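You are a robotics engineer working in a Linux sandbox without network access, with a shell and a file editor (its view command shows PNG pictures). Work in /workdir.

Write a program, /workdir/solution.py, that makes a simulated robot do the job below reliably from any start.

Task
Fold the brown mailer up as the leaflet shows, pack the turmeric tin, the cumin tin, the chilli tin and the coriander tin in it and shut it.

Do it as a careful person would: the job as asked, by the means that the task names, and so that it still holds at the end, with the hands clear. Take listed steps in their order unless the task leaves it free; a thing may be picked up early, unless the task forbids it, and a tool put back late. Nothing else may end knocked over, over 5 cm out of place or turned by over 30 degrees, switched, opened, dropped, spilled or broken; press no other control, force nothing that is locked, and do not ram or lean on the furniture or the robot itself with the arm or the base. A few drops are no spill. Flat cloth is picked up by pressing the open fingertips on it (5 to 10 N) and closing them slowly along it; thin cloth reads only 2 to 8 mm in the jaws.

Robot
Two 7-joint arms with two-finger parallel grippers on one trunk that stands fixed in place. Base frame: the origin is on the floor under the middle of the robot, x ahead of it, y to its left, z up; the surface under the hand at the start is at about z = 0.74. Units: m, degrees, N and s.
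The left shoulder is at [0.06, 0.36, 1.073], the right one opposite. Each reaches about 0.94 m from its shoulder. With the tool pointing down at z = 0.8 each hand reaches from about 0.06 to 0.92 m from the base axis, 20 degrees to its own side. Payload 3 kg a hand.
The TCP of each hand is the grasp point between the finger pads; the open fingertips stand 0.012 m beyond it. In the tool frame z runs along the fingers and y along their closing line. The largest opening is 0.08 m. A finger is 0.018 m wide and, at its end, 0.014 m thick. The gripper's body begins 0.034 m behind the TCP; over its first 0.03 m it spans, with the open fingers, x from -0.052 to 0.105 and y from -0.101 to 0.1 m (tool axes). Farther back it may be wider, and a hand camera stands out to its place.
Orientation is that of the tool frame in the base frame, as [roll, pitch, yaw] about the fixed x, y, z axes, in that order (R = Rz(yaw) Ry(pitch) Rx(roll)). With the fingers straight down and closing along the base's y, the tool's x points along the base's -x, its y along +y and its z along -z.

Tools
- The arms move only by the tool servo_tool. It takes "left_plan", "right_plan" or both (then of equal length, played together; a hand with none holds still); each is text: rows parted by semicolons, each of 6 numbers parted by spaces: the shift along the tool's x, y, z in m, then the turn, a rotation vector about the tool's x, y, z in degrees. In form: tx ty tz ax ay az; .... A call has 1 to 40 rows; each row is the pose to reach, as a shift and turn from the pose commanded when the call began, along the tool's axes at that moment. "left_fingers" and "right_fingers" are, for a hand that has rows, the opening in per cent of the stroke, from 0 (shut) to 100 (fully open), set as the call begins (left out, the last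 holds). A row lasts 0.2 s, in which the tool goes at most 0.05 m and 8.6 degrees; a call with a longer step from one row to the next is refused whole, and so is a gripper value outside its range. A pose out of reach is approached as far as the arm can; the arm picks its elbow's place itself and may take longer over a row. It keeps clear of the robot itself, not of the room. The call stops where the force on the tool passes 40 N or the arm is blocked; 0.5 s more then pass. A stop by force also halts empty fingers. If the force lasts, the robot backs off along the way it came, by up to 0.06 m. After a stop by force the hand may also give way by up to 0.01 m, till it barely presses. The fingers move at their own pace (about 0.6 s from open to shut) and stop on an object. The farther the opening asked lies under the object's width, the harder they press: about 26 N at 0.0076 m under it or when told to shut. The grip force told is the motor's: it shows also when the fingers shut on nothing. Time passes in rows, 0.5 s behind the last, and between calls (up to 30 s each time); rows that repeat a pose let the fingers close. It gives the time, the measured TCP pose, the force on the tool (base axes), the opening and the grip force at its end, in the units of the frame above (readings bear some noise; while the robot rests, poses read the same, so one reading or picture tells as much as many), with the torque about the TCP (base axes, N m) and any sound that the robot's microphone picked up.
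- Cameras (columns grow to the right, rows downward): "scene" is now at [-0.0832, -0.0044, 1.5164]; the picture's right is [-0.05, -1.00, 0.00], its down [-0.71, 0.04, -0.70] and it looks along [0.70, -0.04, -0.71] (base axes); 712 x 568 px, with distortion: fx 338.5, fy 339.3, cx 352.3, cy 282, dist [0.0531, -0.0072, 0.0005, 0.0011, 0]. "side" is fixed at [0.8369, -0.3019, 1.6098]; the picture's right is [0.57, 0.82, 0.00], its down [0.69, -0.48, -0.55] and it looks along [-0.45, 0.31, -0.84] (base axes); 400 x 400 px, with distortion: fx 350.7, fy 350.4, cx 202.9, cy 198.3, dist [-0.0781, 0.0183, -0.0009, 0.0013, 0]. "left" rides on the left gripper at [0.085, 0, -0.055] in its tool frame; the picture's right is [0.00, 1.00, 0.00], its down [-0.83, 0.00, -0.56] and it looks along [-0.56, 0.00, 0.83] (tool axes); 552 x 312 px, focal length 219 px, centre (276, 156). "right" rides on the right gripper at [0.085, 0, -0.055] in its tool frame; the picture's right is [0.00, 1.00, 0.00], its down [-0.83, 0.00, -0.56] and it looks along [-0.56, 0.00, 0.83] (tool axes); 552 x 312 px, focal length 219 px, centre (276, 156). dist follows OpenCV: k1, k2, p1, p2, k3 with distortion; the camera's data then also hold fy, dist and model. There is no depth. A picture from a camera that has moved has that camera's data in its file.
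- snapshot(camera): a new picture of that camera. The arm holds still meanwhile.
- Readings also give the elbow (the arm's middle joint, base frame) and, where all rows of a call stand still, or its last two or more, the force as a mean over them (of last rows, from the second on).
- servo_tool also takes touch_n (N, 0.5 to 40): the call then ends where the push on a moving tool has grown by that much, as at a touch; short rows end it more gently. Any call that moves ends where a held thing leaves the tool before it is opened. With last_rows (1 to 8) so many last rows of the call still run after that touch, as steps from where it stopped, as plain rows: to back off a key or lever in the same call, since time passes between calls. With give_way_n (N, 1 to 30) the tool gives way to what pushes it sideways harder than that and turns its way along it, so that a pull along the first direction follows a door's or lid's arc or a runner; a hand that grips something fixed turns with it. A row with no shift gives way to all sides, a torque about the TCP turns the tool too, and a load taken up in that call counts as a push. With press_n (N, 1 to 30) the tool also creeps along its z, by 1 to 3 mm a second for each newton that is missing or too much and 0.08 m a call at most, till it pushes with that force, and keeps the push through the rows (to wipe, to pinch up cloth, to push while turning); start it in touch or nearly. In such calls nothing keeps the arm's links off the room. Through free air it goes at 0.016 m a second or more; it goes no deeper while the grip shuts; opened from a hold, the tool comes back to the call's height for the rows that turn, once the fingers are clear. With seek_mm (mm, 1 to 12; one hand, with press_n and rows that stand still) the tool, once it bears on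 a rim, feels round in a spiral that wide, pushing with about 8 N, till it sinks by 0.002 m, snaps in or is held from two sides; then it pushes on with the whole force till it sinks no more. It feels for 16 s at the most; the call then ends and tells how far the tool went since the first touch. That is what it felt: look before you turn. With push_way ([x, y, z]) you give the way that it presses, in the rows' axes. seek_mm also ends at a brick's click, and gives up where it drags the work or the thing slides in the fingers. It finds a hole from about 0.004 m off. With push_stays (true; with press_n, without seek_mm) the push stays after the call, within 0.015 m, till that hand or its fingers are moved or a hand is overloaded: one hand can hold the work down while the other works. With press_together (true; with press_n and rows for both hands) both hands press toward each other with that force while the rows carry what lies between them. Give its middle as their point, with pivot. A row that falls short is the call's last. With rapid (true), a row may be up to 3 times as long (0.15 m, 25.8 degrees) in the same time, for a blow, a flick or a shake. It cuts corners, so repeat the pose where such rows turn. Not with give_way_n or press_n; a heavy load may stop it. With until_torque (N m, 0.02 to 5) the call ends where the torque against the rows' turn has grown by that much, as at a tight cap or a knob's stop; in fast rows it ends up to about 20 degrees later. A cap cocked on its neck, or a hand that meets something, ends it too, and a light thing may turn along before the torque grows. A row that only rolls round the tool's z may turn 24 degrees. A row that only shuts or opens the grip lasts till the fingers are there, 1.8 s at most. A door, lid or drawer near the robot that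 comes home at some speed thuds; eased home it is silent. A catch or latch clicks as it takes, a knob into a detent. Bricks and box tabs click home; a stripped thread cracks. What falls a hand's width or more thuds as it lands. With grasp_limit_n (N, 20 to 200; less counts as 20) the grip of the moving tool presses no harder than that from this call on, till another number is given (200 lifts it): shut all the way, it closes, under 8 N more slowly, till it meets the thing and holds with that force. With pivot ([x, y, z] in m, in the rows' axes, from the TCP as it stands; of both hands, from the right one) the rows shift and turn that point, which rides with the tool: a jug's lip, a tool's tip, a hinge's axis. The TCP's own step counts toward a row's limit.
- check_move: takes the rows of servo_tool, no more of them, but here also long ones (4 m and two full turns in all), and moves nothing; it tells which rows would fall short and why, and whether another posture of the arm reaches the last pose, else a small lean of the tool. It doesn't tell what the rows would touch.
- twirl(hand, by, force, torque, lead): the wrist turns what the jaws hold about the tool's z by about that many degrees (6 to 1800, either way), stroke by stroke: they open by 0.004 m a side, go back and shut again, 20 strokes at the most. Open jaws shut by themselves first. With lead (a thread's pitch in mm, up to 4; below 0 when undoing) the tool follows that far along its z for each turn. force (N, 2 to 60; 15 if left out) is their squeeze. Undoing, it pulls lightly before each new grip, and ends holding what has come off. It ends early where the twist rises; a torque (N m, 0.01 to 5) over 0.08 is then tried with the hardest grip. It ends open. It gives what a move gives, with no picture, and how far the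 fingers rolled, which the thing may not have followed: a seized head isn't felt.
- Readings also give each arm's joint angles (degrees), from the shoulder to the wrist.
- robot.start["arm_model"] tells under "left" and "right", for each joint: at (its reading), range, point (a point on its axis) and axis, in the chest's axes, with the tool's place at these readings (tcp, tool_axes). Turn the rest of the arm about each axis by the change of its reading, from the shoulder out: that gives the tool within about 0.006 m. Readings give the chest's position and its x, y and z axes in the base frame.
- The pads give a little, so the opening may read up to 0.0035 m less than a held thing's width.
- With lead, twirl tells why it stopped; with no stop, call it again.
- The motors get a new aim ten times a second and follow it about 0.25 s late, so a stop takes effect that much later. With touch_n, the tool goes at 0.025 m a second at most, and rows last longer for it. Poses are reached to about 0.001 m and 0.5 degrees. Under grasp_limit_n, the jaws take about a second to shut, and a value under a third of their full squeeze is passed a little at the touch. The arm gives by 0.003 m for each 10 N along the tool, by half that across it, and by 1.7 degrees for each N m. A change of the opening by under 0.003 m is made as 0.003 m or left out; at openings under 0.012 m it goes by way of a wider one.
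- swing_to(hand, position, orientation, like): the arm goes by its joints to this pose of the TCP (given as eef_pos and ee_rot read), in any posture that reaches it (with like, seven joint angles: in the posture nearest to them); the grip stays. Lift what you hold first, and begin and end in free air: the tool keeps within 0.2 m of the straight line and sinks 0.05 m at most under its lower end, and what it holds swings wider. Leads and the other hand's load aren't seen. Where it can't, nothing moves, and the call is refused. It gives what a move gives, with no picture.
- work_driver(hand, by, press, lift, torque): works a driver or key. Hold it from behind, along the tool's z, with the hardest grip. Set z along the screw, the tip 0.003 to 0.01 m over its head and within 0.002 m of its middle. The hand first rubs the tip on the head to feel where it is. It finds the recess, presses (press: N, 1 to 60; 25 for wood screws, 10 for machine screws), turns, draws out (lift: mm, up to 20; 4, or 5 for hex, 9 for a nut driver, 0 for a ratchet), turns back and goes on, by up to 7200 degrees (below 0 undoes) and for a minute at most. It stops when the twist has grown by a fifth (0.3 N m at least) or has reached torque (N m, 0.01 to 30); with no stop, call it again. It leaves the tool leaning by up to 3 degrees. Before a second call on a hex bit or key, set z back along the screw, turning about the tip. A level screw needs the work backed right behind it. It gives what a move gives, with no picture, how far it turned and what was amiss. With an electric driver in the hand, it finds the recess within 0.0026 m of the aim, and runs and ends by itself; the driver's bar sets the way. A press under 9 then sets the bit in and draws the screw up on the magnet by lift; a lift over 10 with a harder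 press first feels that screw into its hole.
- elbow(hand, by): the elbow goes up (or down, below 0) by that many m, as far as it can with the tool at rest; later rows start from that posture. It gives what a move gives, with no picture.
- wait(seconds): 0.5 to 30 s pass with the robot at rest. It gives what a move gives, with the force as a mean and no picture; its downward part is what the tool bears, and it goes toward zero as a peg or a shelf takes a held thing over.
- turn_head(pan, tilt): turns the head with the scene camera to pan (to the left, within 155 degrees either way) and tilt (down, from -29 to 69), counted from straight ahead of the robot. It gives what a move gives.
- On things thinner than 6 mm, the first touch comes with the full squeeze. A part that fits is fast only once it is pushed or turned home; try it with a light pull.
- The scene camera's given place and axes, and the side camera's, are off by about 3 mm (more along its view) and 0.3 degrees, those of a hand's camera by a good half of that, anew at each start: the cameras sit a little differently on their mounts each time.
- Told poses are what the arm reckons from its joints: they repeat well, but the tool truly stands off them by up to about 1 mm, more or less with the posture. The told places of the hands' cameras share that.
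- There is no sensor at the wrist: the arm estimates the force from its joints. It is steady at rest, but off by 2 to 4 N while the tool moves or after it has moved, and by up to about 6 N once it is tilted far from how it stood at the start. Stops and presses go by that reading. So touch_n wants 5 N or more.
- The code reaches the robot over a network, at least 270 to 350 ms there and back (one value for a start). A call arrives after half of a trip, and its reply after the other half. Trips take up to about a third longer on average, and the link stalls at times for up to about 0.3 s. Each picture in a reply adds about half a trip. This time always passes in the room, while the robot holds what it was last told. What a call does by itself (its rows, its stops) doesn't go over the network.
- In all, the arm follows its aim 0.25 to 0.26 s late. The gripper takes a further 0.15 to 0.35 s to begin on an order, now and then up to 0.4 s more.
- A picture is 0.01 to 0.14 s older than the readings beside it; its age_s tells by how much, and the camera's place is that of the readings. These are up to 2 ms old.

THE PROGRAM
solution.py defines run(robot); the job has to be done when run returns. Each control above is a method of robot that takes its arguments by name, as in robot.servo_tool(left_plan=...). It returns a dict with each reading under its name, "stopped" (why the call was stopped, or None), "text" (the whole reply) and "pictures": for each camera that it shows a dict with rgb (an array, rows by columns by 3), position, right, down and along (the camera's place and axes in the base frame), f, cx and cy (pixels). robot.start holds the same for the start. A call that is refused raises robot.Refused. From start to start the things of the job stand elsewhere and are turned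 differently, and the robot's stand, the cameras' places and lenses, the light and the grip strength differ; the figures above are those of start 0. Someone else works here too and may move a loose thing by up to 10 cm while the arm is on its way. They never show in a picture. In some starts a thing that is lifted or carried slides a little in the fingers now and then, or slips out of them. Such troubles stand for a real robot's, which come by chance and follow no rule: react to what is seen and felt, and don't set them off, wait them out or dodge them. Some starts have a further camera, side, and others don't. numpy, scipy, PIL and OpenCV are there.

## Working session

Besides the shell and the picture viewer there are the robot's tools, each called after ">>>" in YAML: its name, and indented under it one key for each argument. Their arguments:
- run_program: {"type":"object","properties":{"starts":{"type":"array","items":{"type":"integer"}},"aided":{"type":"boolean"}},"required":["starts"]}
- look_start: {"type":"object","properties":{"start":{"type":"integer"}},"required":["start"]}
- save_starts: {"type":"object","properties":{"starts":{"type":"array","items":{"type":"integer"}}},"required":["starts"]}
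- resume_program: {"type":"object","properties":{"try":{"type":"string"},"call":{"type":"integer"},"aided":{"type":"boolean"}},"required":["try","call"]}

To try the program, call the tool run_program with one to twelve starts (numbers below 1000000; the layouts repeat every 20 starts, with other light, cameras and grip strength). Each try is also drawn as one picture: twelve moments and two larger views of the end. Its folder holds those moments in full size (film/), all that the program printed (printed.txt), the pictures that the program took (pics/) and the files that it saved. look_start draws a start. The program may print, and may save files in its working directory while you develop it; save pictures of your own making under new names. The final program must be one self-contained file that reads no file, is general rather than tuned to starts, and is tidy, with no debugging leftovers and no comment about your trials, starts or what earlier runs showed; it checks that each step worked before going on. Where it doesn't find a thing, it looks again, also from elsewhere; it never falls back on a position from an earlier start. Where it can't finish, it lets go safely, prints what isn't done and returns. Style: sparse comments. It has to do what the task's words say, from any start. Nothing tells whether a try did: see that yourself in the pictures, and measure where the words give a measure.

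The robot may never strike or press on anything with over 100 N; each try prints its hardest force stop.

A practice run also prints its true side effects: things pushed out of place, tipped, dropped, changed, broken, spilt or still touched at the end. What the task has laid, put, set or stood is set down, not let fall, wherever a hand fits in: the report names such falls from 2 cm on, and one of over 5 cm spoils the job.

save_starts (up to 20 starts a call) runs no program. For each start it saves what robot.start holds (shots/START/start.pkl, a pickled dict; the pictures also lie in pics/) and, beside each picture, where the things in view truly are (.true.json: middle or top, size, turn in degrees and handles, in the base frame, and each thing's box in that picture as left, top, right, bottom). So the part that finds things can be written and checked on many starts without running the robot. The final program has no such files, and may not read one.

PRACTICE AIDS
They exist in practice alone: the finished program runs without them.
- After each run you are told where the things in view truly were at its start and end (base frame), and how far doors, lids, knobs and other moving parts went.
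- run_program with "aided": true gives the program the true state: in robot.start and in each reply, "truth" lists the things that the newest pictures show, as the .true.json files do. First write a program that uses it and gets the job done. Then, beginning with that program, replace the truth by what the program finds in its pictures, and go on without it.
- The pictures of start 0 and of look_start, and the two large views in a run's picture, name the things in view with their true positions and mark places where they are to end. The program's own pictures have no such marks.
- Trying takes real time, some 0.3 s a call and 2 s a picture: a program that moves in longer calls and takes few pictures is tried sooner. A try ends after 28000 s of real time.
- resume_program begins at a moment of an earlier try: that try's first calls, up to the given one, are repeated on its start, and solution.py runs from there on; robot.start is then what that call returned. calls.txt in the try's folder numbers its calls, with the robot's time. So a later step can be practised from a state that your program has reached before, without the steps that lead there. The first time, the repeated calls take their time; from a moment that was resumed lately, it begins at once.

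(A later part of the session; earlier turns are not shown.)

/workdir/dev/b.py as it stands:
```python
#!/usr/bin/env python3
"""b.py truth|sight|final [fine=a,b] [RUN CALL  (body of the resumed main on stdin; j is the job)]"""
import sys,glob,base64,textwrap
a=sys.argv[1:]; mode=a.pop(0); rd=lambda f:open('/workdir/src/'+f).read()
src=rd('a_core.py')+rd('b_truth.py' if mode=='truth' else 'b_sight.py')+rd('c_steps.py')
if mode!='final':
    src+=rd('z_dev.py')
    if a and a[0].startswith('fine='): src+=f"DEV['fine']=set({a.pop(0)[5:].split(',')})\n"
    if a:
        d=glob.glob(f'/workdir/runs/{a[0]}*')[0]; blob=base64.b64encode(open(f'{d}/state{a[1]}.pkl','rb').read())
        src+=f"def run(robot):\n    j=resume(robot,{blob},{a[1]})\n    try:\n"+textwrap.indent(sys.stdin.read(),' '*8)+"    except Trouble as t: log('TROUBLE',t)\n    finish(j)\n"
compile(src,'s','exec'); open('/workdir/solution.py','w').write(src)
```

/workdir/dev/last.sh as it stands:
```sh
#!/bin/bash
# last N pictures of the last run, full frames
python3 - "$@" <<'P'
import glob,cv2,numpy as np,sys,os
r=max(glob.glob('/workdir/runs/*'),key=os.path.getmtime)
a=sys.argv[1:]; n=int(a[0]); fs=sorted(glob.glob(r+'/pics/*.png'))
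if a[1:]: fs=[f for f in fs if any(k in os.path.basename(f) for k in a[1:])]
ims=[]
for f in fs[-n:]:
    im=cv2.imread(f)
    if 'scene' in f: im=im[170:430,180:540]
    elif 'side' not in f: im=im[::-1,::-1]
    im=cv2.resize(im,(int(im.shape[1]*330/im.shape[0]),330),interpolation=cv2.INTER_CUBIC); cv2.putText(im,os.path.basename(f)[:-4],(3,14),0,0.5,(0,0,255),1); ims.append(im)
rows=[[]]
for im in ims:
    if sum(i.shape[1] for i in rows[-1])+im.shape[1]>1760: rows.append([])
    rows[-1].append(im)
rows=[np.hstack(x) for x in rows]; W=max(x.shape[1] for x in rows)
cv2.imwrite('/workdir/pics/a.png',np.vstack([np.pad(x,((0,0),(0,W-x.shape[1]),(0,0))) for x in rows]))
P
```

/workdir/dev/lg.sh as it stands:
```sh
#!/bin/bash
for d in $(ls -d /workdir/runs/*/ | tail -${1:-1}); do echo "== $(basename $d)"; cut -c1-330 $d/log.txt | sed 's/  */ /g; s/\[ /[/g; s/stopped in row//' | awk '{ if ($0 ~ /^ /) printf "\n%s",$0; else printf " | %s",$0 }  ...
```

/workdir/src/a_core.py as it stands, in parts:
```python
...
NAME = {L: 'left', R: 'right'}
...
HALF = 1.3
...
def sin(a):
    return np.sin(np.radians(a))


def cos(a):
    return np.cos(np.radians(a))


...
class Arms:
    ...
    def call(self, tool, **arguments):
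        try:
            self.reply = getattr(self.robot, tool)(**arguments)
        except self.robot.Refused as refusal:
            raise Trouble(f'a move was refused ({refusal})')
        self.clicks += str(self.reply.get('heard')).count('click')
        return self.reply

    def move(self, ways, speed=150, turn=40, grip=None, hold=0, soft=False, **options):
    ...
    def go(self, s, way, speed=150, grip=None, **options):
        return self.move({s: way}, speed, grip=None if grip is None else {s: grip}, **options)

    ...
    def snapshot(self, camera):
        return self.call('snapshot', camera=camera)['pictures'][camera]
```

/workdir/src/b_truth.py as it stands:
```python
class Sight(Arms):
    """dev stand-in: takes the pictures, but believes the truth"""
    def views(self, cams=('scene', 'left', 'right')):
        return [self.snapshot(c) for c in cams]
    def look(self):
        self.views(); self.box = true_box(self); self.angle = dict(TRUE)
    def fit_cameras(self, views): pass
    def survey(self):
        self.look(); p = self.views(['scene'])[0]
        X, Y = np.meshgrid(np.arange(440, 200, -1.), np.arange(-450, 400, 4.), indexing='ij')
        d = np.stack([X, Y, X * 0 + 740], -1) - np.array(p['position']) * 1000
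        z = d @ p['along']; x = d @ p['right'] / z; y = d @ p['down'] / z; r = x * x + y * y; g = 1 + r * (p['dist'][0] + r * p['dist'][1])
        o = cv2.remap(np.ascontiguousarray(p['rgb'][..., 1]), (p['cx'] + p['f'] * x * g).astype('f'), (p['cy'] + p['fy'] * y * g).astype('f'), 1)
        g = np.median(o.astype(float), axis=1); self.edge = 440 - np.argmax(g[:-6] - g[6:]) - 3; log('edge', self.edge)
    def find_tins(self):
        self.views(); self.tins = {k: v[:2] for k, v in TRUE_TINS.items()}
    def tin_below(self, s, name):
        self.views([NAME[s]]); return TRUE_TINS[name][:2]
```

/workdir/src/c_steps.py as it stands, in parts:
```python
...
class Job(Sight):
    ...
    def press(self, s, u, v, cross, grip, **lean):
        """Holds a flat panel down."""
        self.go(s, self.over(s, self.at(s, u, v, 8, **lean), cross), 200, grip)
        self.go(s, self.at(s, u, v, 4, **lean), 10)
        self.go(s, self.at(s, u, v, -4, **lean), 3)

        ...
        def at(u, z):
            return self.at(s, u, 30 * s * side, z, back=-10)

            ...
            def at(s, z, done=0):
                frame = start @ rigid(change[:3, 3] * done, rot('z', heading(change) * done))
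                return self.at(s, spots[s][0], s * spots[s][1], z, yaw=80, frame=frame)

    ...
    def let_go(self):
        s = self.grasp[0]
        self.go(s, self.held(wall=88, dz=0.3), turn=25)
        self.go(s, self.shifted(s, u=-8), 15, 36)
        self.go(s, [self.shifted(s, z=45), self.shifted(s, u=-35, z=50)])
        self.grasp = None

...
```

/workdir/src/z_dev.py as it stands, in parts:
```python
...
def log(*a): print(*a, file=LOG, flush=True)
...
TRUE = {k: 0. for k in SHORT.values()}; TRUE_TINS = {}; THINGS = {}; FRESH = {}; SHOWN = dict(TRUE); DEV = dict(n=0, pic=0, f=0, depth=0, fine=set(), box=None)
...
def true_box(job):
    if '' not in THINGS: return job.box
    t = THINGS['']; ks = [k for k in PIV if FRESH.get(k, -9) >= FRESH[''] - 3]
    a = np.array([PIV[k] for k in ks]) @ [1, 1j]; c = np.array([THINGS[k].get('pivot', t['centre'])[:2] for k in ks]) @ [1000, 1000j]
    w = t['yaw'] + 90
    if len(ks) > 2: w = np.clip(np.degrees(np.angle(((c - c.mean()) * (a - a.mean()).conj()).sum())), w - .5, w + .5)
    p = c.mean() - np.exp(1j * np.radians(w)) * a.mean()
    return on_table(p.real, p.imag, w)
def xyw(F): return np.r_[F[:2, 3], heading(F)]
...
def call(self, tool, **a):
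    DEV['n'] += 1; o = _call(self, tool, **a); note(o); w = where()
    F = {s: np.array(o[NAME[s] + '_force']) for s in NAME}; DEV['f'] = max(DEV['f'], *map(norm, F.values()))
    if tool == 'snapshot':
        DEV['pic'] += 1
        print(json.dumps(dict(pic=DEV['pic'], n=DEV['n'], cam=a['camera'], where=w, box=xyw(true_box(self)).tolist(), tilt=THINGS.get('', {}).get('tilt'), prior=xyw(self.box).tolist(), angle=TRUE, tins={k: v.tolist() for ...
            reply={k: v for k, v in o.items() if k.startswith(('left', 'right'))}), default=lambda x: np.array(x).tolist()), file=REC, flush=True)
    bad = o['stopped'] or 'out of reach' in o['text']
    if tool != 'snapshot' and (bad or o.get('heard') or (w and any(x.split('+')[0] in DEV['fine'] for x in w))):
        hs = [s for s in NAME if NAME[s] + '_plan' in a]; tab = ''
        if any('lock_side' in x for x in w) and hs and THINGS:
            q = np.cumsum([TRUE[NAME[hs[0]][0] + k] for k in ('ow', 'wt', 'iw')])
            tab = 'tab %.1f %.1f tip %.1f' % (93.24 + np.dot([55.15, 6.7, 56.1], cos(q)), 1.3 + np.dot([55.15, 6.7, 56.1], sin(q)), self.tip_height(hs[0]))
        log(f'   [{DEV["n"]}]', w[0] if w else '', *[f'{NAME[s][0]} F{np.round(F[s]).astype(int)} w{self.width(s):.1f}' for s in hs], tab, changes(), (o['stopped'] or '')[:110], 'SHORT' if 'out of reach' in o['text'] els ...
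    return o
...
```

>>> run_program:
  starts: [0,14]
  aided: true

```text
start 0: the program crashed; ended at 10 s after 6 calls; force stops 0; side effects: none; picture: runs/062_start0/film.png
truly, at the start (base frame, m): brown mailer middle [0.42, 0.064, 0.741], turned -97.0 degrees; turmeric tin middle [0.405, 0.341, 0.753], turned -118.0 degrees; brown mailer inside top [0.424, 0.063, 0.743], turned -97.0 degrees; cumin tin middle [0.537, 0.339, 0.753], turned -164.0 degrees; chilli tin middle [0.635, -0.182, 0.753], turned -173.0 degrees; coriander tin middle [0.569, -0.312, 0.753], turned -176.0 degrees; leaflet middle [0.779, 0.008, 0.887], turned -89.0 degrees; brown mailer right lid wing middle [0.568, -0.058, 0.741], turned to 0.0 degrees (shut 90.0, open 0.0); brown mailer left inner wall middle [0.443, 0.244, 0.741], turned to 0.0 degrees (shut 90.0, open 0.0); brown mailer left back ear middle [0.514, 0.166, 0.741], turned to 0.0 degrees (shut 90.0, open 0.0); brown mailer left lid wing middle [0.594, 0.144, 0.741], turned to 0.0 degrees (shut 90.0, open 0.0); leaflet middle [0.931, -0.225, 0.885], turned 90.0 degrees; brown mailer left wall top middle [0.439, 0.214, 0.741], turned to 0.0 degrees (shut 90.0, open 0.0); brown mailer right back ear middle [0.485, -0.059, 0.741], turned to 0.0 degrees (shut 90.0, open 0.0); brown mailer left outer wall middle [0.435, 0.184, 0.741], turned to -0.0 degrees (shut 90.0, open 0.0); brown mailer tuck flap middle [0.656, 0.034, 0.741], turned to -0.0 degrees (shut 90.0, open 0.0)
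truly, at the end (base frame, m): brown mailer middle [0.42, 0.064, 0.741], turned -97.0 degrees; turmeric tin middle [0.405, 0.341, 0.753], turned -118.0 degrees; brown mailer inside top [0.424, 0.063, 0.743], turned -97.0 degrees; cumin tin middle [0.537, 0.339, 0.753], turned -164.0 degrees; chilli tin middle [0.635, -0.182, 0.753], turned -173.0 degrees; coriander tin middle [0.569, -0.312, 0.753], turned -176.0 degrees; brown mailer left inner wall middle [0.443, 0.244, 0.741], turned to 0.0 degrees (shut 90.0, open 0.0); brown mailer left wall top middle [0.439, 0.214, 0.741], turned to 0.0 degrees (shut 90.0, open 0.0); brown mailer left back ear middle [0.514, 0.166, 0.741], turned to 0.0 degrees (shut 90.0, open 0.0); brown mailer left outer wall middle [0.435, 0.184, 0.741], turned to -0.0 degrees (shut 90.0, open 0.0); brown mailer left lid wing middle [0.594, 0.144, 0.741], turned to 0.0 degrees (shut 90.0, open 0.0); brown mailer left front ear middle [0.355, 0.186, 0.741], turned to -0.0 degrees (shut 90.0, open 0.0); brown mailer right inner wall middle [0.397, -0.117, 0.741], turned to 0.0 degrees (shut 90.0, open 0.0); brown mailer right back ear middle [0.485, -0.059, 0.741], turned to 0.0 degrees (shut 90.0, open 0.0); brown mailer right wall top middle [0.401, -0.087, 0.741], turned to 0.0 degrees (shut 90.0, open 0.0); brown mailer right lid wing middle [0.568, -0.058, 0.741], turned to 0.0 degrees (shut 90.0, open 0.0)
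truly, parts that move: brown mailer right lid wing turns from 90 (shut) to 0 (open) degrees: 0 at the start, 0 to 0 on the way, 0 at the end; brown mailer left inner wall turns from 90 (shut) to 0 (open) degrees: 0 at the start, 0 to 0 on the way, 0 at the end; brown mailer left back ear turns from 90 (shut) to 0 (open) degrees: 0 at the start, 0 to 0 on the way, 0 at the end; brown mailer left lid wing turns from 90 (shut) to 0 (open) degrees: 0 at the start, 0 to 0 on the way, 0 at the end; brown mailer left wall top turns from 90 (shut) to 0 (open) degrees: 0 at the start, 0 to 0 on the way, 0 at the end; brown mailer right back ear turns from 90 (shut) to 0 (open) degrees: 0 at the start, 0 to 0 on the way, 0 at the end; brown mailer left outer wall turns from 90 (shut) to 0 (open) degrees: -0 at the start, -0 to -0 on the way, -0 at the end; brown mailer tuck flap turns from 90 (shut) to 0 (open) degrees: -0 at the start, -0 to -0 on the way, -0 at the end
Traceback (most recent call last):
  File "solution.py", line 723, in run
    job.work()
    ~~~~~~~~^^
  File "solution.py", line 810, in work
    try: _work(self)
         ~~~~~^^^^^^
  File "solution.py", line 712, in work
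    self.survey()
    ~~~~~~~~~~~^^
  File "solution.py", line 192, in survey
    self.look(); p = self.views(['scene'])[0]
    ~~~~~~~~~^^
  File "solution.py", line 189, in look
    self.views(); self.box = true_box(self); self.angle = dict(TRUE)
    ~~~~~~~~~~^^
  File "solution.py", line 187, in views
    return [self.snapshot(c) for c in cams]
            ~~~~~~~~~~~~~^^^
  File "solution.py", line 181, in snapshot
    return self.call('snapshot', camera=camera)['pictures'][camera]
           ~~~~~~~~~^^^^^^^^^^^^^^^^^^^^^^^^^^^
  File "solution.py", line 767, in call
    F = {s: np.array(o[NAME[s] + '_force']) for s in NAME}; DEV['f'] = max(DEV['f'], *map(norm, F.values()))
                     ~^^^^^^^^^^^^^^^^^^^^
KeyError: 'left_force'

start 14: the program crashed; ended at 10 s after 6 calls; force stops 0; side effects: none; picture: runs/062_start14/film.png
truly, at the start (base frame, m): brown mailer middle [0.527, -0.041, 0.741], turned -57.0 degrees; turmeric tin middle [0.537, 0.24, 0.753], turned 30.0 degrees; brown mailer inside top [0.53, -0.039, 0.743], turned -57.0 degrees; cumin tin middle [0.659, 0.309, 0.753], turned -20.0 degrees; chilli tin middle [0.621, -0.297, 0.753], turned 39.0 degrees; coriander tin middle [0.72, -0.326, 0.753], turned 82.0 degrees; brown mailer right inner wall middle [0.625, -0.194, 0.741], turned to 0.0 degrees (shut 90.0, open 0.0); brown mailer right wall top middle [0.609, -0.168, 0.741], turned to 0.0 degrees (shut 90.0, open 0.0); brown mailer right front ear middle [0.521, -0.18, 0.741], turned to -0.0 degrees (shut 90.0, open 0.0); brown mailer right outer wall middle [0.592, -0.143, 0.741], turned to -0.0 degrees (shut 90.0, open 0.0); brown mailer left back ear middle [0.533, 0.098, 0.741], turned to 0.0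 degrees (shut 90.0, open 0.0); brown mailer left lid wing middle [0.608, 0.133, 0.741], turned to 0.0 degrees (shut 90.0, open 0.0); brown mailer left inner wall middle [0.428, 0.112, 0.741], turned to 0.0 degrees (shut 90.0, open 0.0); brown mailer left wall top middle [0.445, 0.087, 0.741], turned to 0.0 degrees (shut 90.0, open 0.0); brown mailer left outer wall middle [0.461, 0.061, 0.741], turned to -0.0 degrees (shut 90.0, open 0.0); brown mailer right back ear middle [0.656, -0.093, 0.741], turned to 0.0 degrees (shut 90.0, open 0.0)
truly, at the end (base frame, m): brown mailer middle [0.527, -0.041, 0.741], turned -57.0 degrees; turmeric tin middle [0.537, 0.24, 0.753], turned 30.0 degrees; brown mailer inside top [0.53, -0.039, 0.743], turned -57.0 degrees; cumin tin middle [0.659, 0.309, 0.753], turned -20.0 degrees; chilli tin middle [0.621, -0.297, 0.753], turned 39.0 degrees; coriander tin middle [0.72, -0.326, 0.753], turned 82.0 degrees; brown mailer right front ear middle [0.521, -0.18, 0.741], turned to -0.0 degrees (shut 90.0, open 0.0); brown mailer right inner wall middle [0.625, -0.194, 0.741], turned to 0.0 degrees (shut 90.0, open 0.0); brown mailer right wall top middle [0.609, -0.168, 0.741], turned to 0.0 degrees (shut 90.0, open 0.0); brown mailer right outer wall middle [0.592, -0.143, 0.741], turned to -0.0 degrees (shut 90.0, open 0.0); brown mailer left lid wing middle [0.608, 0.133, 0.741], turned to 0.0 degrees (shut 90.0, open 0.0); brown mailer left back ear middle [0.533, 0.098, 0.741], turned to 0.0 degrees (shut 90.0, open 0.0); brown mailer left inner wall middle [0.428, 0.112, 0.741], turned to 0.0 degrees (shut 90.0, open 0.0); brown mailer front wall middle [0.458, -0.085, 0.741], turned to 0.0 degrees (shut 90.0, open 0.0);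 brown mailer left wall top middle [0.445, 0.087, 0.741], turned to 0.0 degrees (shut 90.0, open 0.0); brown mailer left outer wall middle [0.461, 0.061, 0.741], turned to -0.0 degrees (shut 90.0, open 0.0)
truly, parts that move: brown mailer right inner wall turns from 90 (shut) to 0 (open) degrees: 0 at the start, 0 to 0 on the way, 0 at the end; brown mailer right wall top turns from 90 (shut) to 0 (open) degrees: 0 at the start, 0 to 0 on the way, 0 at the end; brown mailer right front ear turns from 90 (shut) to 0 (open) degrees: -0 at the start, -0 to -0 on the way, -0 at the end; brown mailer right outer wall turns from 90 (shut) to 0 (open) degrees: -0 at the start, -0 to -0 on the way, -0 at the end; brown mailer left back ear turns from 90 (shut) to 0 (open) degrees: 0 at the start, 0 to 0 on the way, 0 at the end; brown mailer left lid wing turns from 90 (shut) to 0 (open) degrees: 0 at the start, 0 to 0 on the way, 0 at the end; brown mailer left inner wall turns from 90 (shut) to 0 (open) degrees: 0 at the start, 0 to 0 on the way, 0 at the end; brown mailer left wall top turns from 90 (shut) to 0 (open) degrees: 0 at the start, 0 to 0 on the way, 0 at the end
Traceback (most recent call last):
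  File "solution.py", line 723, in run
    job.work()
    ~~~~~~~~^^
  File "solution.py", line 810, in work
    try: _work(self)
         ~~~~~^^^^^^
  File "solution.py", line 712, in work
    self.survey()
    ~~~~~~~~~~~^^
  File "solution.py", line 192, in survey
    self.look(); p = self.views(['scene'])[0]
    ~~~~~~~~~^^
  File "solution.py", line 189, in look
    self.views(); self.box = true_box(self); self.angle = dict(TRUE)
    ~~~~~~~~~~^^
  File "solution.py", line 187, in views
    return [self.snapshot(c) for c in cams]
            ~~~~~~~~~~~~~^^^
  File "solution.py", line 181, in snapshot
    return self.call('snapshot', camera=camera)['pictures'][camera]
           ~~~~~~~~~^^^^^^^^^^^^^^^^^^^^^^^^^^^
  File "solution.py", line 767, in call
    F = {s: np.array(o[NAME[s] + '_force']) for s in NAME}; DEV['f'] = max(DEV['f'], *map(norm, F.values()))
                     ~^^^^^^^^^^^^^^^^^^^^
KeyError: 'left_force'
```

```bash
cd /workdir; dev/lg.sh 2
```

```text
== 062_start0
 | END [420.4 63.6 -7.1] front=0 back=-0 lid=-0 tuck=-0 lfe=-0 lbe=0 low=-0 lwt=0 liw=0 llw=0 rfe=0 rbe=0 row=0 rwt=0 riw=0 rlw=0 {'tur': [-49, 273, 13], 'cum': [82, 288, 13], 'chi': [243, -217, 13], 'cor': [194, -354, 13]}
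           ~~~~~~~~~^^^^^^^^^^^^^^^^^^^^^^^^^^^
  File "solution.py", line 767, in call
    F = {s: np.array(o[NAME[s] + '_force']) for s in NAME}; DEV['f'] = max(DEV['f'], *map(norm, F.values()))
                     ~^^^^^^^^^^^^^^^^^^^^
KeyError: 'left_force'
== 062_start14
 | END [526.6 -40.7 32.7] front=0 back=0 lid=-0 tuck=0 lfe=0 lbe=0 low=-0 lwt=0 liw=0 llw=0 rfe=-0 rbe=0 row=-0 rwt=0 riw=0 rlw=0 {'tur': [161, 230, 13], 'cum': [300, 222, 13], 'chi': [-59, -267, 13], 'cor': [8, -345, 13]}
           ~~~~~~~~~^^^^^^^^^^^^^^^^^^^^^^^^^^^
  File "solution.py", line 767, in call
    F = {s: np.array(o[NAME[s] + '_force']) for s in NAME}; DEV['f'] = max(DEV['f'], *map(norm, F.values()))
                     ~^^^^^^^^^^^^^^^^^^^^
KeyError: 'left_force'
```

```bash
cd /workdir/src; python3 - <<'E'
s=open('a_core.py').read()
s=s.replace("""            self.reply = getattr(self.robot, tool)(**arguments)
""","""            reply = getattr(self.robot, tool)(**arguments)
""").replace("""        self.clicks += str(self.reply.get('heard')).count('click')
        return self.reply
""","""        self.reply = {**self.reply, **reply}
        self.clicks += str(reply.get('heard')).count('click')
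        return reply
""")
open('a_core.py','w').write(s)
s=open('z_dev.py').read()
s=s.replace("np.array(o[NAME[s] + '_force'])","np.array(self.reply[NAME[s] + '_force'])").replace("for k, v in o.items() if k.startswith","for k, v in self.reply.items() if k.startswith").replace("bad = o['stopped'] or 'out of reach' in o['text']","bad = o.get('stopped') or 'out of reach' in o['text']")
open('z_dev.py','w').write(s)
E
cd ..; sed -i 's/tail -5 $d\/printed.txt/tail -2 $d\/printed.txt/' dev/lg.sh; dev/b.py truth fine=rock,lock_side
```

```text
(no output)
```

>>> run_program:
  starts: [14]
  aided: true

```text
start 14: the program ran to its end; ended at 490 s after 230 calls; force stops 0; side effects: kit front is still touched; picture: runs/063_start14/film.png
truly, at the start (base frame, m): brown mailer middle [0.527, -0.041, 0.741], turned -57.0 degrees; turmeric tin middle [0.537, 0.24, 0.753], turned 30.0 degrees; brown mailer inside top [0.53, -0.039, 0.743], turned -57.0 degrees; cumin tin middle [0.659, 0.309, 0.753], turned -20.0 degrees; chilli tin middle [0.621, -0.297, 0.753], turned 39.0 degrees; coriander tin middle [0.72, -0.326, 0.753], turned 82.0 degrees; brown mailer right inner wall middle [0.625, -0.194, 0.741], turned to 0.0 degrees (shut 90.0, open 0.0); brown mailer right wall top middle [0.609, -0.168, 0.741], turned to 0.0 degrees (shut 90.0, open 0.0); brown mailer right front ear middle [0.521, -0.18, 0.741], turned to -0.0 degrees (shut 90.0, open 0.0); brown mailer right outer wall middle [0.592, -0.143, 0.741], turned to -0.0 degrees (shut 90.0, open 0.0); brown mailer left back ear middle [0.533, 0.098, 0.741], turned to 0.0 degrees (shut 90.0, open 0.0); brown mailer left lid wing middle [0.608, 0.133, 0.741], turned to 0.0 degrees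 (shut 90.0, open 0.0); brown mailer left inner wall middle [0.428, 0.112, 0.741], turned to 0.0 degrees (shut 90.0, open 0.0); brown mailer left wall top middle [0.445, 0.087, 0.741], turned to 0.0 degrees (shut 90.0, open 0.0); brown mailer left outer wall middle [0.461, 0.061, 0.741], turned to -0.0 degrees (shut 90.0, open 0.0); brown mailer right back ear middle [0.656, -0.093, 0.741], turned to 0.0 degrees (shut 90.0, open 0.0)
truly, at the end (base frame, m): brown mailer middle [0.493, -0.012, 0.759], turned -104.0 degrees; turmeric tin middle [0.762, 0.371, 0.753], turned 45.0 degrees; brown mailer inside top [0.497, -0.013, 0.759], turned -104.0 degrees; cumin tin middle [0.763, 0.291, 0.753], turned -6.0 degrees; chilli tin middle [0.763, -0.371, 0.753], turned 24.0 degrees; coriander tin middle [0.762, -0.29, 0.753], turned 67.0 degrees; brown mailer front wall middle [0.447, 0.0, 0.803], turned to 79.5 degrees (shut 90.0, open 0.0); brown mailer left front ear middle [0.492, 0.083, 0.799], turned to 85.7 degrees (shut 90.0, open 0.0); brown mailer left outer wall middle [0.523, 0.105, 0.759], turned to 0.1 degrees (shut 90.0, open 0.0); brown mailer left wall top middle [0.531, 0.135, 0.759], turned to -0.1 degrees (shut 90.0, open 0.0); brown mailer left inner wall middle [0.538, 0.164, 0.759], turned to 0.1 degrees (shut 90.0, open 0.0); brown mailer right front ear middle [0.418, -0.11, 0.802], turned to -0.7 degrees (shut 90.0, open 0.0); brown mailer right inner wall middle [0.447, -0.188, 0.759], turned to -0.0 degrees (shut 90.0, open 0.0); brown mailer left back ear middle [0.596, 0.079, 0.743], turned to 0.8 degrees (shut 90.0, open 0.0); brown mailer back wall middle [0.569, -0.032, 0.743], turned to 20.2 degrees (shut 90.0, open 0.0); brown mailer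 right wall top middle [0.455, -0.159, 0.759], turned to 0.1 degrees (shut 90.0, open 0.0)
truly, parts that move: brown mailer right inner wall turns from 90 (shut) to 0 (open) degrees: 0 at the start, 0 to 0 on the way, -0 at the end; brown mailer right wall top turns from 90 (shut) to 0 (open) degrees: 0 at the start, 0 to 0.1 on the way, 0.1 at the end; brown mailer right front ear turns from 90 (shut) to 0 (open) degrees: -0 at the start, -13.7 to -0 on the way, -0.7 at the end; brown mailer right outer wall turns from 90 (shut) to 0 (open) degrees: -0 at the start, -0 to 0.3 on the way, 0.2 at the end; brown mailer left back ear turns from 90 (shut) to 0 (open) degrees: 0 at the start, 0 to 0.8 on the way, 0.8 at the end; brown mailer left lid wing turns from 90 (shut) to 0 (open) degrees: 0 at the start, 0 to 0.8 on the way, 0.7 at the end; brown mailer left inner wall turns from 90 (shut) to 0 (open) degrees: 0 at the start, 0 to 0.2 on the way, 0.1 at the end; brown mailer left wall top turns from 90 (shut) to 0 (open) degrees: 0 at the start, -0.1 to 0.1 on the way, -0.1 at the end
Not done: the front wall is not in the jaws
```

```bash
cd /workdir; dev/lg.sh 1
```

```text
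== 063_start14
 | edge 387 | 8 park_tins t110  | 87 drag_to_edge t153  | 103 raise_front t224 F20 off[3. -0.7 0.6] front=84 | 125 take_front r t242 front=90 | 133 bend_back t283 F21 off[1.8 -1. -0.5] back=32 | 148 let_go t299 front=84 | 145 raise_back t351 off[-3.1 -0.1 -0.7] back=21 | 163 take_front l t367 front=89 | 171 fold_back_ear r t395  | 183 let_go t405 off[-2. -0.8 0. ] front=84 | 192 take_front r t421 front=89 | 200 fold_back_ear l t449  | 207 fold_front_ear l t460 lfe=86 | 215 let_go t471 off[-30.2 -3. -7.5] front=79 | 224 take_front l t488 off[25.3 -4.2 -7.7]  | TROUBLE the front wall is not in the jaws | END [492.7 -12.1 -14.5] front=80 back=20 lid=0 tuck=0 lfe=86 lbe=1 low=0 lwt=-0 liw=0 llw=1 rfe=-1 rbe=0 row=0 rwt=0 riw=-0 rlw=0 {'tur': [165, 438, 13], 'cum': [186, 361, 13], 'chi': [352, -280, 13], 'cor': [330, -202, 13]}
Not done: the front wall is not in the jaws
```

```bash
cd /workdir; ls runs/063_start14/film; sed -n 140,162p runs/063_start14/calls.txt | tr '\n' ';'; python3 - <<'E'
import json
for l in open('/workdir/runs/063_start14/rec.jsonl'):
    r=json.loads(l)
    if r['cam']=='scene' and r['n']>100: print(r['n'],r['pic'],[round(x,1) for x in r['box']],r['tilt'],{k:round(v) for k,v in r['angle'].items() if abs(v)>2})
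E
ls runs/063_start14/pics | grep png | wc -l
```

```text
00_0s.png
01_24s.png
02_54s.png
03_85s.png
04_111s.png
05_141s.png
06_175s.png
07_246s.png
08_356s.png
09_410s.png
10_466s.png
11_490s.png
140 277.5 s servo_tool;141 280.1 s servo_tool;142 283.2 s servo_tool;143 283.6 s snapshot;144 284.1 s snapshot;145 284.7 s snapshot;146 289.8 s servo_tool;147 291.0 s servo_tool;148 294.7 s servo_tool;149 295.8 s servo_tool;150 297.3 s servo_tool;151 298.9 s servo_tool;152 302.2 s servo_tool;153 303.9 s servo_tool;154 310.9 s servo_tool;155 341.8 s wait;156 346.3 s servo_tool;157 349.5 s servo_tool;158 351.0 s servo_tool;159 353.5 s servo_tool;160 356.0 s servo_tool;161 356.3 s snapshot;162 357.0 s snapshot;101 36 [472.3, 68.0, -5.8] 0 {}
123 39 [475.2, 67.0, -5.2] 0 {'front': 84}
131 42 [500.0, -39.4, -0.1] 0 {'front': 90}
143 45 [502.0, -40.2, -0.5] 0 {'front': 90, 'back': 32}
161 48 [497.0, -40.0, -0.7] 0 {'front': 84, 'back': 21}
169 51 [500.0, -0.2, 0.0] 0 {'front': 89, 'back': 21}
181 54 [501.0, 0.0, 0.0] 0 {'front': 90, 'back': 21}
190 57 [499.0, -0.7, 0.0] 1 {'front': 84, 'back': 21}
198 60 [500.2, 0.0, 0.2] 1 {'front': 89, 'back': 21}
213 63 [500.0, 0.0, 0.0] 0 {'front': 90, 'back': 20, 'lfe': 86}
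222 66 [465.0, -3.8, -6.8] 21 {'front': 79, 'back': 20, 'lfe': 86}
228 69 [492.7, -12.1, -14.5] 19 {'front': 80, 'back': 20, 'lfe': 86}
75
```

View /workdir/runs/063_start14/film.png

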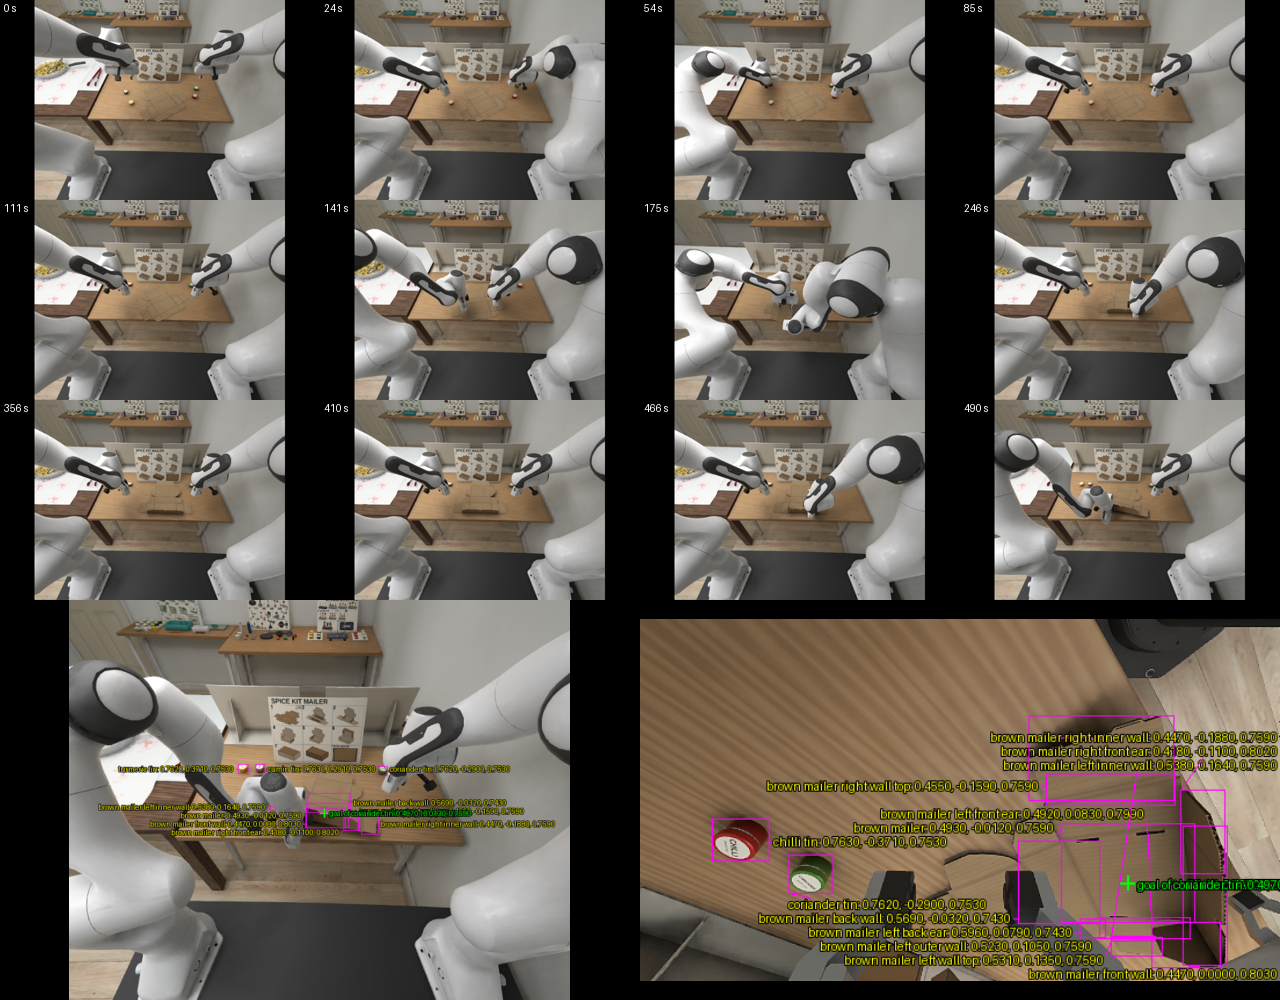

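```bash
cd /workdir; ls runs/063_start14/*.pkl | xargs -n1 basename | tr '\n' ' '; dev/b.py truth fine=raise_back 063 145 <<'E'
def behind(a, du=0):
    u, z = 54 + 208.5 * cos(a) + HALF, 208.5 * sin(a) - 20.5
    return j.at(R, u + du, 30, z, tip=(9, 0))
def rep(t,pic=False):
    if pic: j.snapshot('left'); j.snapshot('right')
    log(' ',t,TRUE['back'],TRUE['lid'],TRUE['tuck'],xyw(true_box(j)),np.array(j.reply['right_force']))
j.press(L, 0, 194, 70, 50, yaw=90); rep('pressed')
j.let_go(); rep('let go')
j.go(R, j.at(R, 100, 150, 170, yaw=45), 200); rep('via')
j.go(R, j.at(R, 255, 30, 150), 200); rep('above')
j.go(R, behind(28, 12), 100, 0); rep('behind',True)
for a in (28,32,36,40,48,60):
    j.go(R, behind(a), 80); rep(a,a==40)
E
```

```text
state103.pkl state11.pkl state125.pkl state129.pkl state133.pkl state145.pkl state148.pkl state163.pkl state167.pkl state171.pkl state183.pkl state192.pkl state196.pkl state200.pkl state207.pkl state215.pkl state224.pkl state27.pkl state43.pkl state59.pkl state75.pkl state8.pkl state87.pkl 
```

>>> resume_program:
  try: "063_start14"
  call: 145
  aided: true

```text
start 14: the program ran to its end; ended at 317 s after 22 calls; force stops 0; side effects: kit left inner is still touched; picture: runs/064_start14/film.png
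truly, at the start (base frame, m): brown mailer middle [0.527, -0.041, 0.741], turned -57.0 degrees; turmeric tin middle [0.537, 0.24, 0.753], turned 30.0 degrees; brown mailer inside top [0.53, -0.039, 0.743], turned -57.0 degrees; cumin tin middle [0.659, 0.309, 0.753], turned -20.0 degrees; chilli tin middle [0.621, -0.297, 0.753], turned 39.0 degrees; coriander tin middle [0.72, -0.326, 0.753], turned 82.0 degrees; brown mailer right inner wall middle [0.625, -0.194, 0.741], turned to 0.0 degrees (shut 90.0, open 0.0); brown mailer right wall top middle [0.609, -0.168, 0.741], turned to 0.0 degrees (shut 90.0, open 0.0); brown mailer right front ear middle [0.521, -0.18, 0.741], turned to -0.0 degrees (shut 90.0, open 0.0); brown mailer right outer wall middle [0.592, -0.143, 0.741], turned to -0.0 degrees (shut 90.0, open 0.0); brown mailer left back ear middle [0.533, 0.098, 0.741], turned to 0.0 degrees (shut 90.0, open 0.0); brown mailer left lid wing middle [0.608, 0.133, 0.741], turned to 0.0 degrees (shut 90.0, open 0.0); brown mailer left inner wall middle [0.428, 0.112, 0.741], turned to 0.0 degrees (shut 90.0, open 0.0); brown mailer left wall top middle [0.445, 0.087, 0.741], turned to 0.0 degrees (shut 90.0, open 0.0); brown mailer left outer wall middle [0.461, 0.061, 0.741], turned to -0.0 degrees (shut 90.0, open 0.0); brown mailer right back ear middle [0.656, -0.093, 0.741], turned to 0.0 degrees (shut 90.0, open 0.0)
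truly, at the end (base frame, m): brown mailer middle [0.498, -0.04, 0.741], turned -90.0 degrees; turmeric tin middle [0.762, 0.371, 0.753], turned 45.0 degrees; brown mailer inside top [0.502, -0.04, 0.743], turned -90.0 degrees; cumin tin middle [0.763, 0.291, 0.753], turned -6.0 degrees; chilli tin middle [0.763, -0.371, 0.753], turned 24.0 degrees; coriander tin middle [0.762, -0.29, 0.753], turned 67.0 degrees; brown mailer left inner wall middle [0.5, 0.142, 0.741], turned to 0.1 degrees (shut 90.0, open 0.0); brown mailer left wall top middle [0.499, 0.112, 0.741], turned to -0.1 degrees (shut 90.0, open 0.0); brown mailer left outer wall middle [0.499, 0.081, 0.742], turned to 0.0 degrees (shut 90.0, open 0.0); brown mailer left front ear middle [0.442, 0.074, 0.767], turned to -0.6 degrees (shut 90.0, open 0.0); brown mailer left back ear middle [0.577, 0.073, 0.751], turned to 0.8 degrees (shut 90.0, open 0.0); brown mailer tuck flap middle [0.724, -0.042, 0.807], turned to -0.0 degrees (shut 90.0, open 0.0); brown mailer lid middle [0.652, -0.041, 0.78], turned to -0.1 degrees (shut 90.0, open 0.0); brown mailer right lid wing middle [0.652, -0.143, 0.78], turned to 0.2 degrees (shut 90.0, open 0.0); brown mailer left lid wing middle [0.654, 0.061, 0.78], turned to 0.7 degrees (shut 90.0, open 0.0); brown mailer back wall middle [0.578, -0.041, 0.751], turned to 20.9 degrees (shut 90.0, open 0.0)
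truly, parts that move: brown mailer right inner wall turns from 90 (shut) to 0 (open) degrees: 0 at the start, 0 to 0 on the way, -0 at the end; brown mailer right wall top turns from 90 (shut) to 0 (open) degrees: 0 at the start, 0 to 0.1 on the way, 0.1 at the end; brown mailer right front ear turns from 90 (shut) to 0 (open) degrees: -0 at the start, -13.7 to -0 on the way, -0.7 at the end; brown mailer right outer wall turns from 90 (shut) to 0 (open) degrees: -0 at the start, -0 to 0.2 on the way, 0.2 at the end; brown mailer left back ear turns from 90 (shut) to 0 (open) degrees: 0 at the start, 0 to 0.8 on the way, 0.8 at the end; brown mailer left lid wing turns from 90 (shut) to 0 (open) degrees: 0 at the start, 0 to 0.8 on the way, 0.7 at the end; brown mailer left inner wall turns from 90 (shut) to 0 (open) degrees: 0 at the start, 0 to 0.3 on the way, 0.1 at the end; brown mailer left wall top turns from 90 (shut) to 0 (open) degrees: 0 at the start, -0.1 to 0.1 on the way, -0.1 at the end
```

```bash
cd /workdir; dev/lg.sh 1; dev/last.sh 7
```

```text
== 064_start14

 pressed 32.5 -0.0 -0.0 [500. -39.7 0. ] [-1. -0.7 -1.3] | 148 let_go t299 front=84
 let go 32.5 -0.0 -0.0 [499.1 -40. 0. ] [-0.8 -0.7 0.1]
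 via 32.5 -0.0 -0.0 [499.1 -40. 0. ] [-1.2 0.8 -1. ]
 above 32.5 0.2 -0.0 [499.1 -40. 0. ] [1.2 -2.4 0.4]
 behind 32.5 0.2 -0.0 [499. -40.1 0. ] [1.6 0.2 1.6]
 28 32.5 -0.1 -0.0 [498.5 -40.1 0. ] [-0.4 -0.4 1.2]
 32 32.5 -0.1 -0.0 [498.5 -40.1 0. ] [1.2 -0.3 0.1]
 36 32.5 -0.1 -0.0 [498.5 -40.1 0. ] [1. -0.9 0.1]
 40 32.5 -0.1 -0.0 [498.5 -40.1 0. ] [-0.9 -0.4 0.4]
 48 20.9 -0.1 -0.0 [498. -40.3 -0.5] [-0.6 0.1 -0.2]
 60 20.9 -0.1 -0.0 [498. -40.3 -0.5] [0.4 -0.3 0.9] | END [498. -40.3 -0.5] front=84 back=21 lid=-0 tuck=-0 lfe=-1 lbe=1 low=0 lwt=-0 liw=0 llw=1 rfe=-1 rbe=0 row=0 rwt=0 riw=-0 rlw=0 {'tur': [260, 414, 13], 'cum': [262, 334, 13], 'chi': [268, -328, 13], 'cor': [266, -247, 13]}
```

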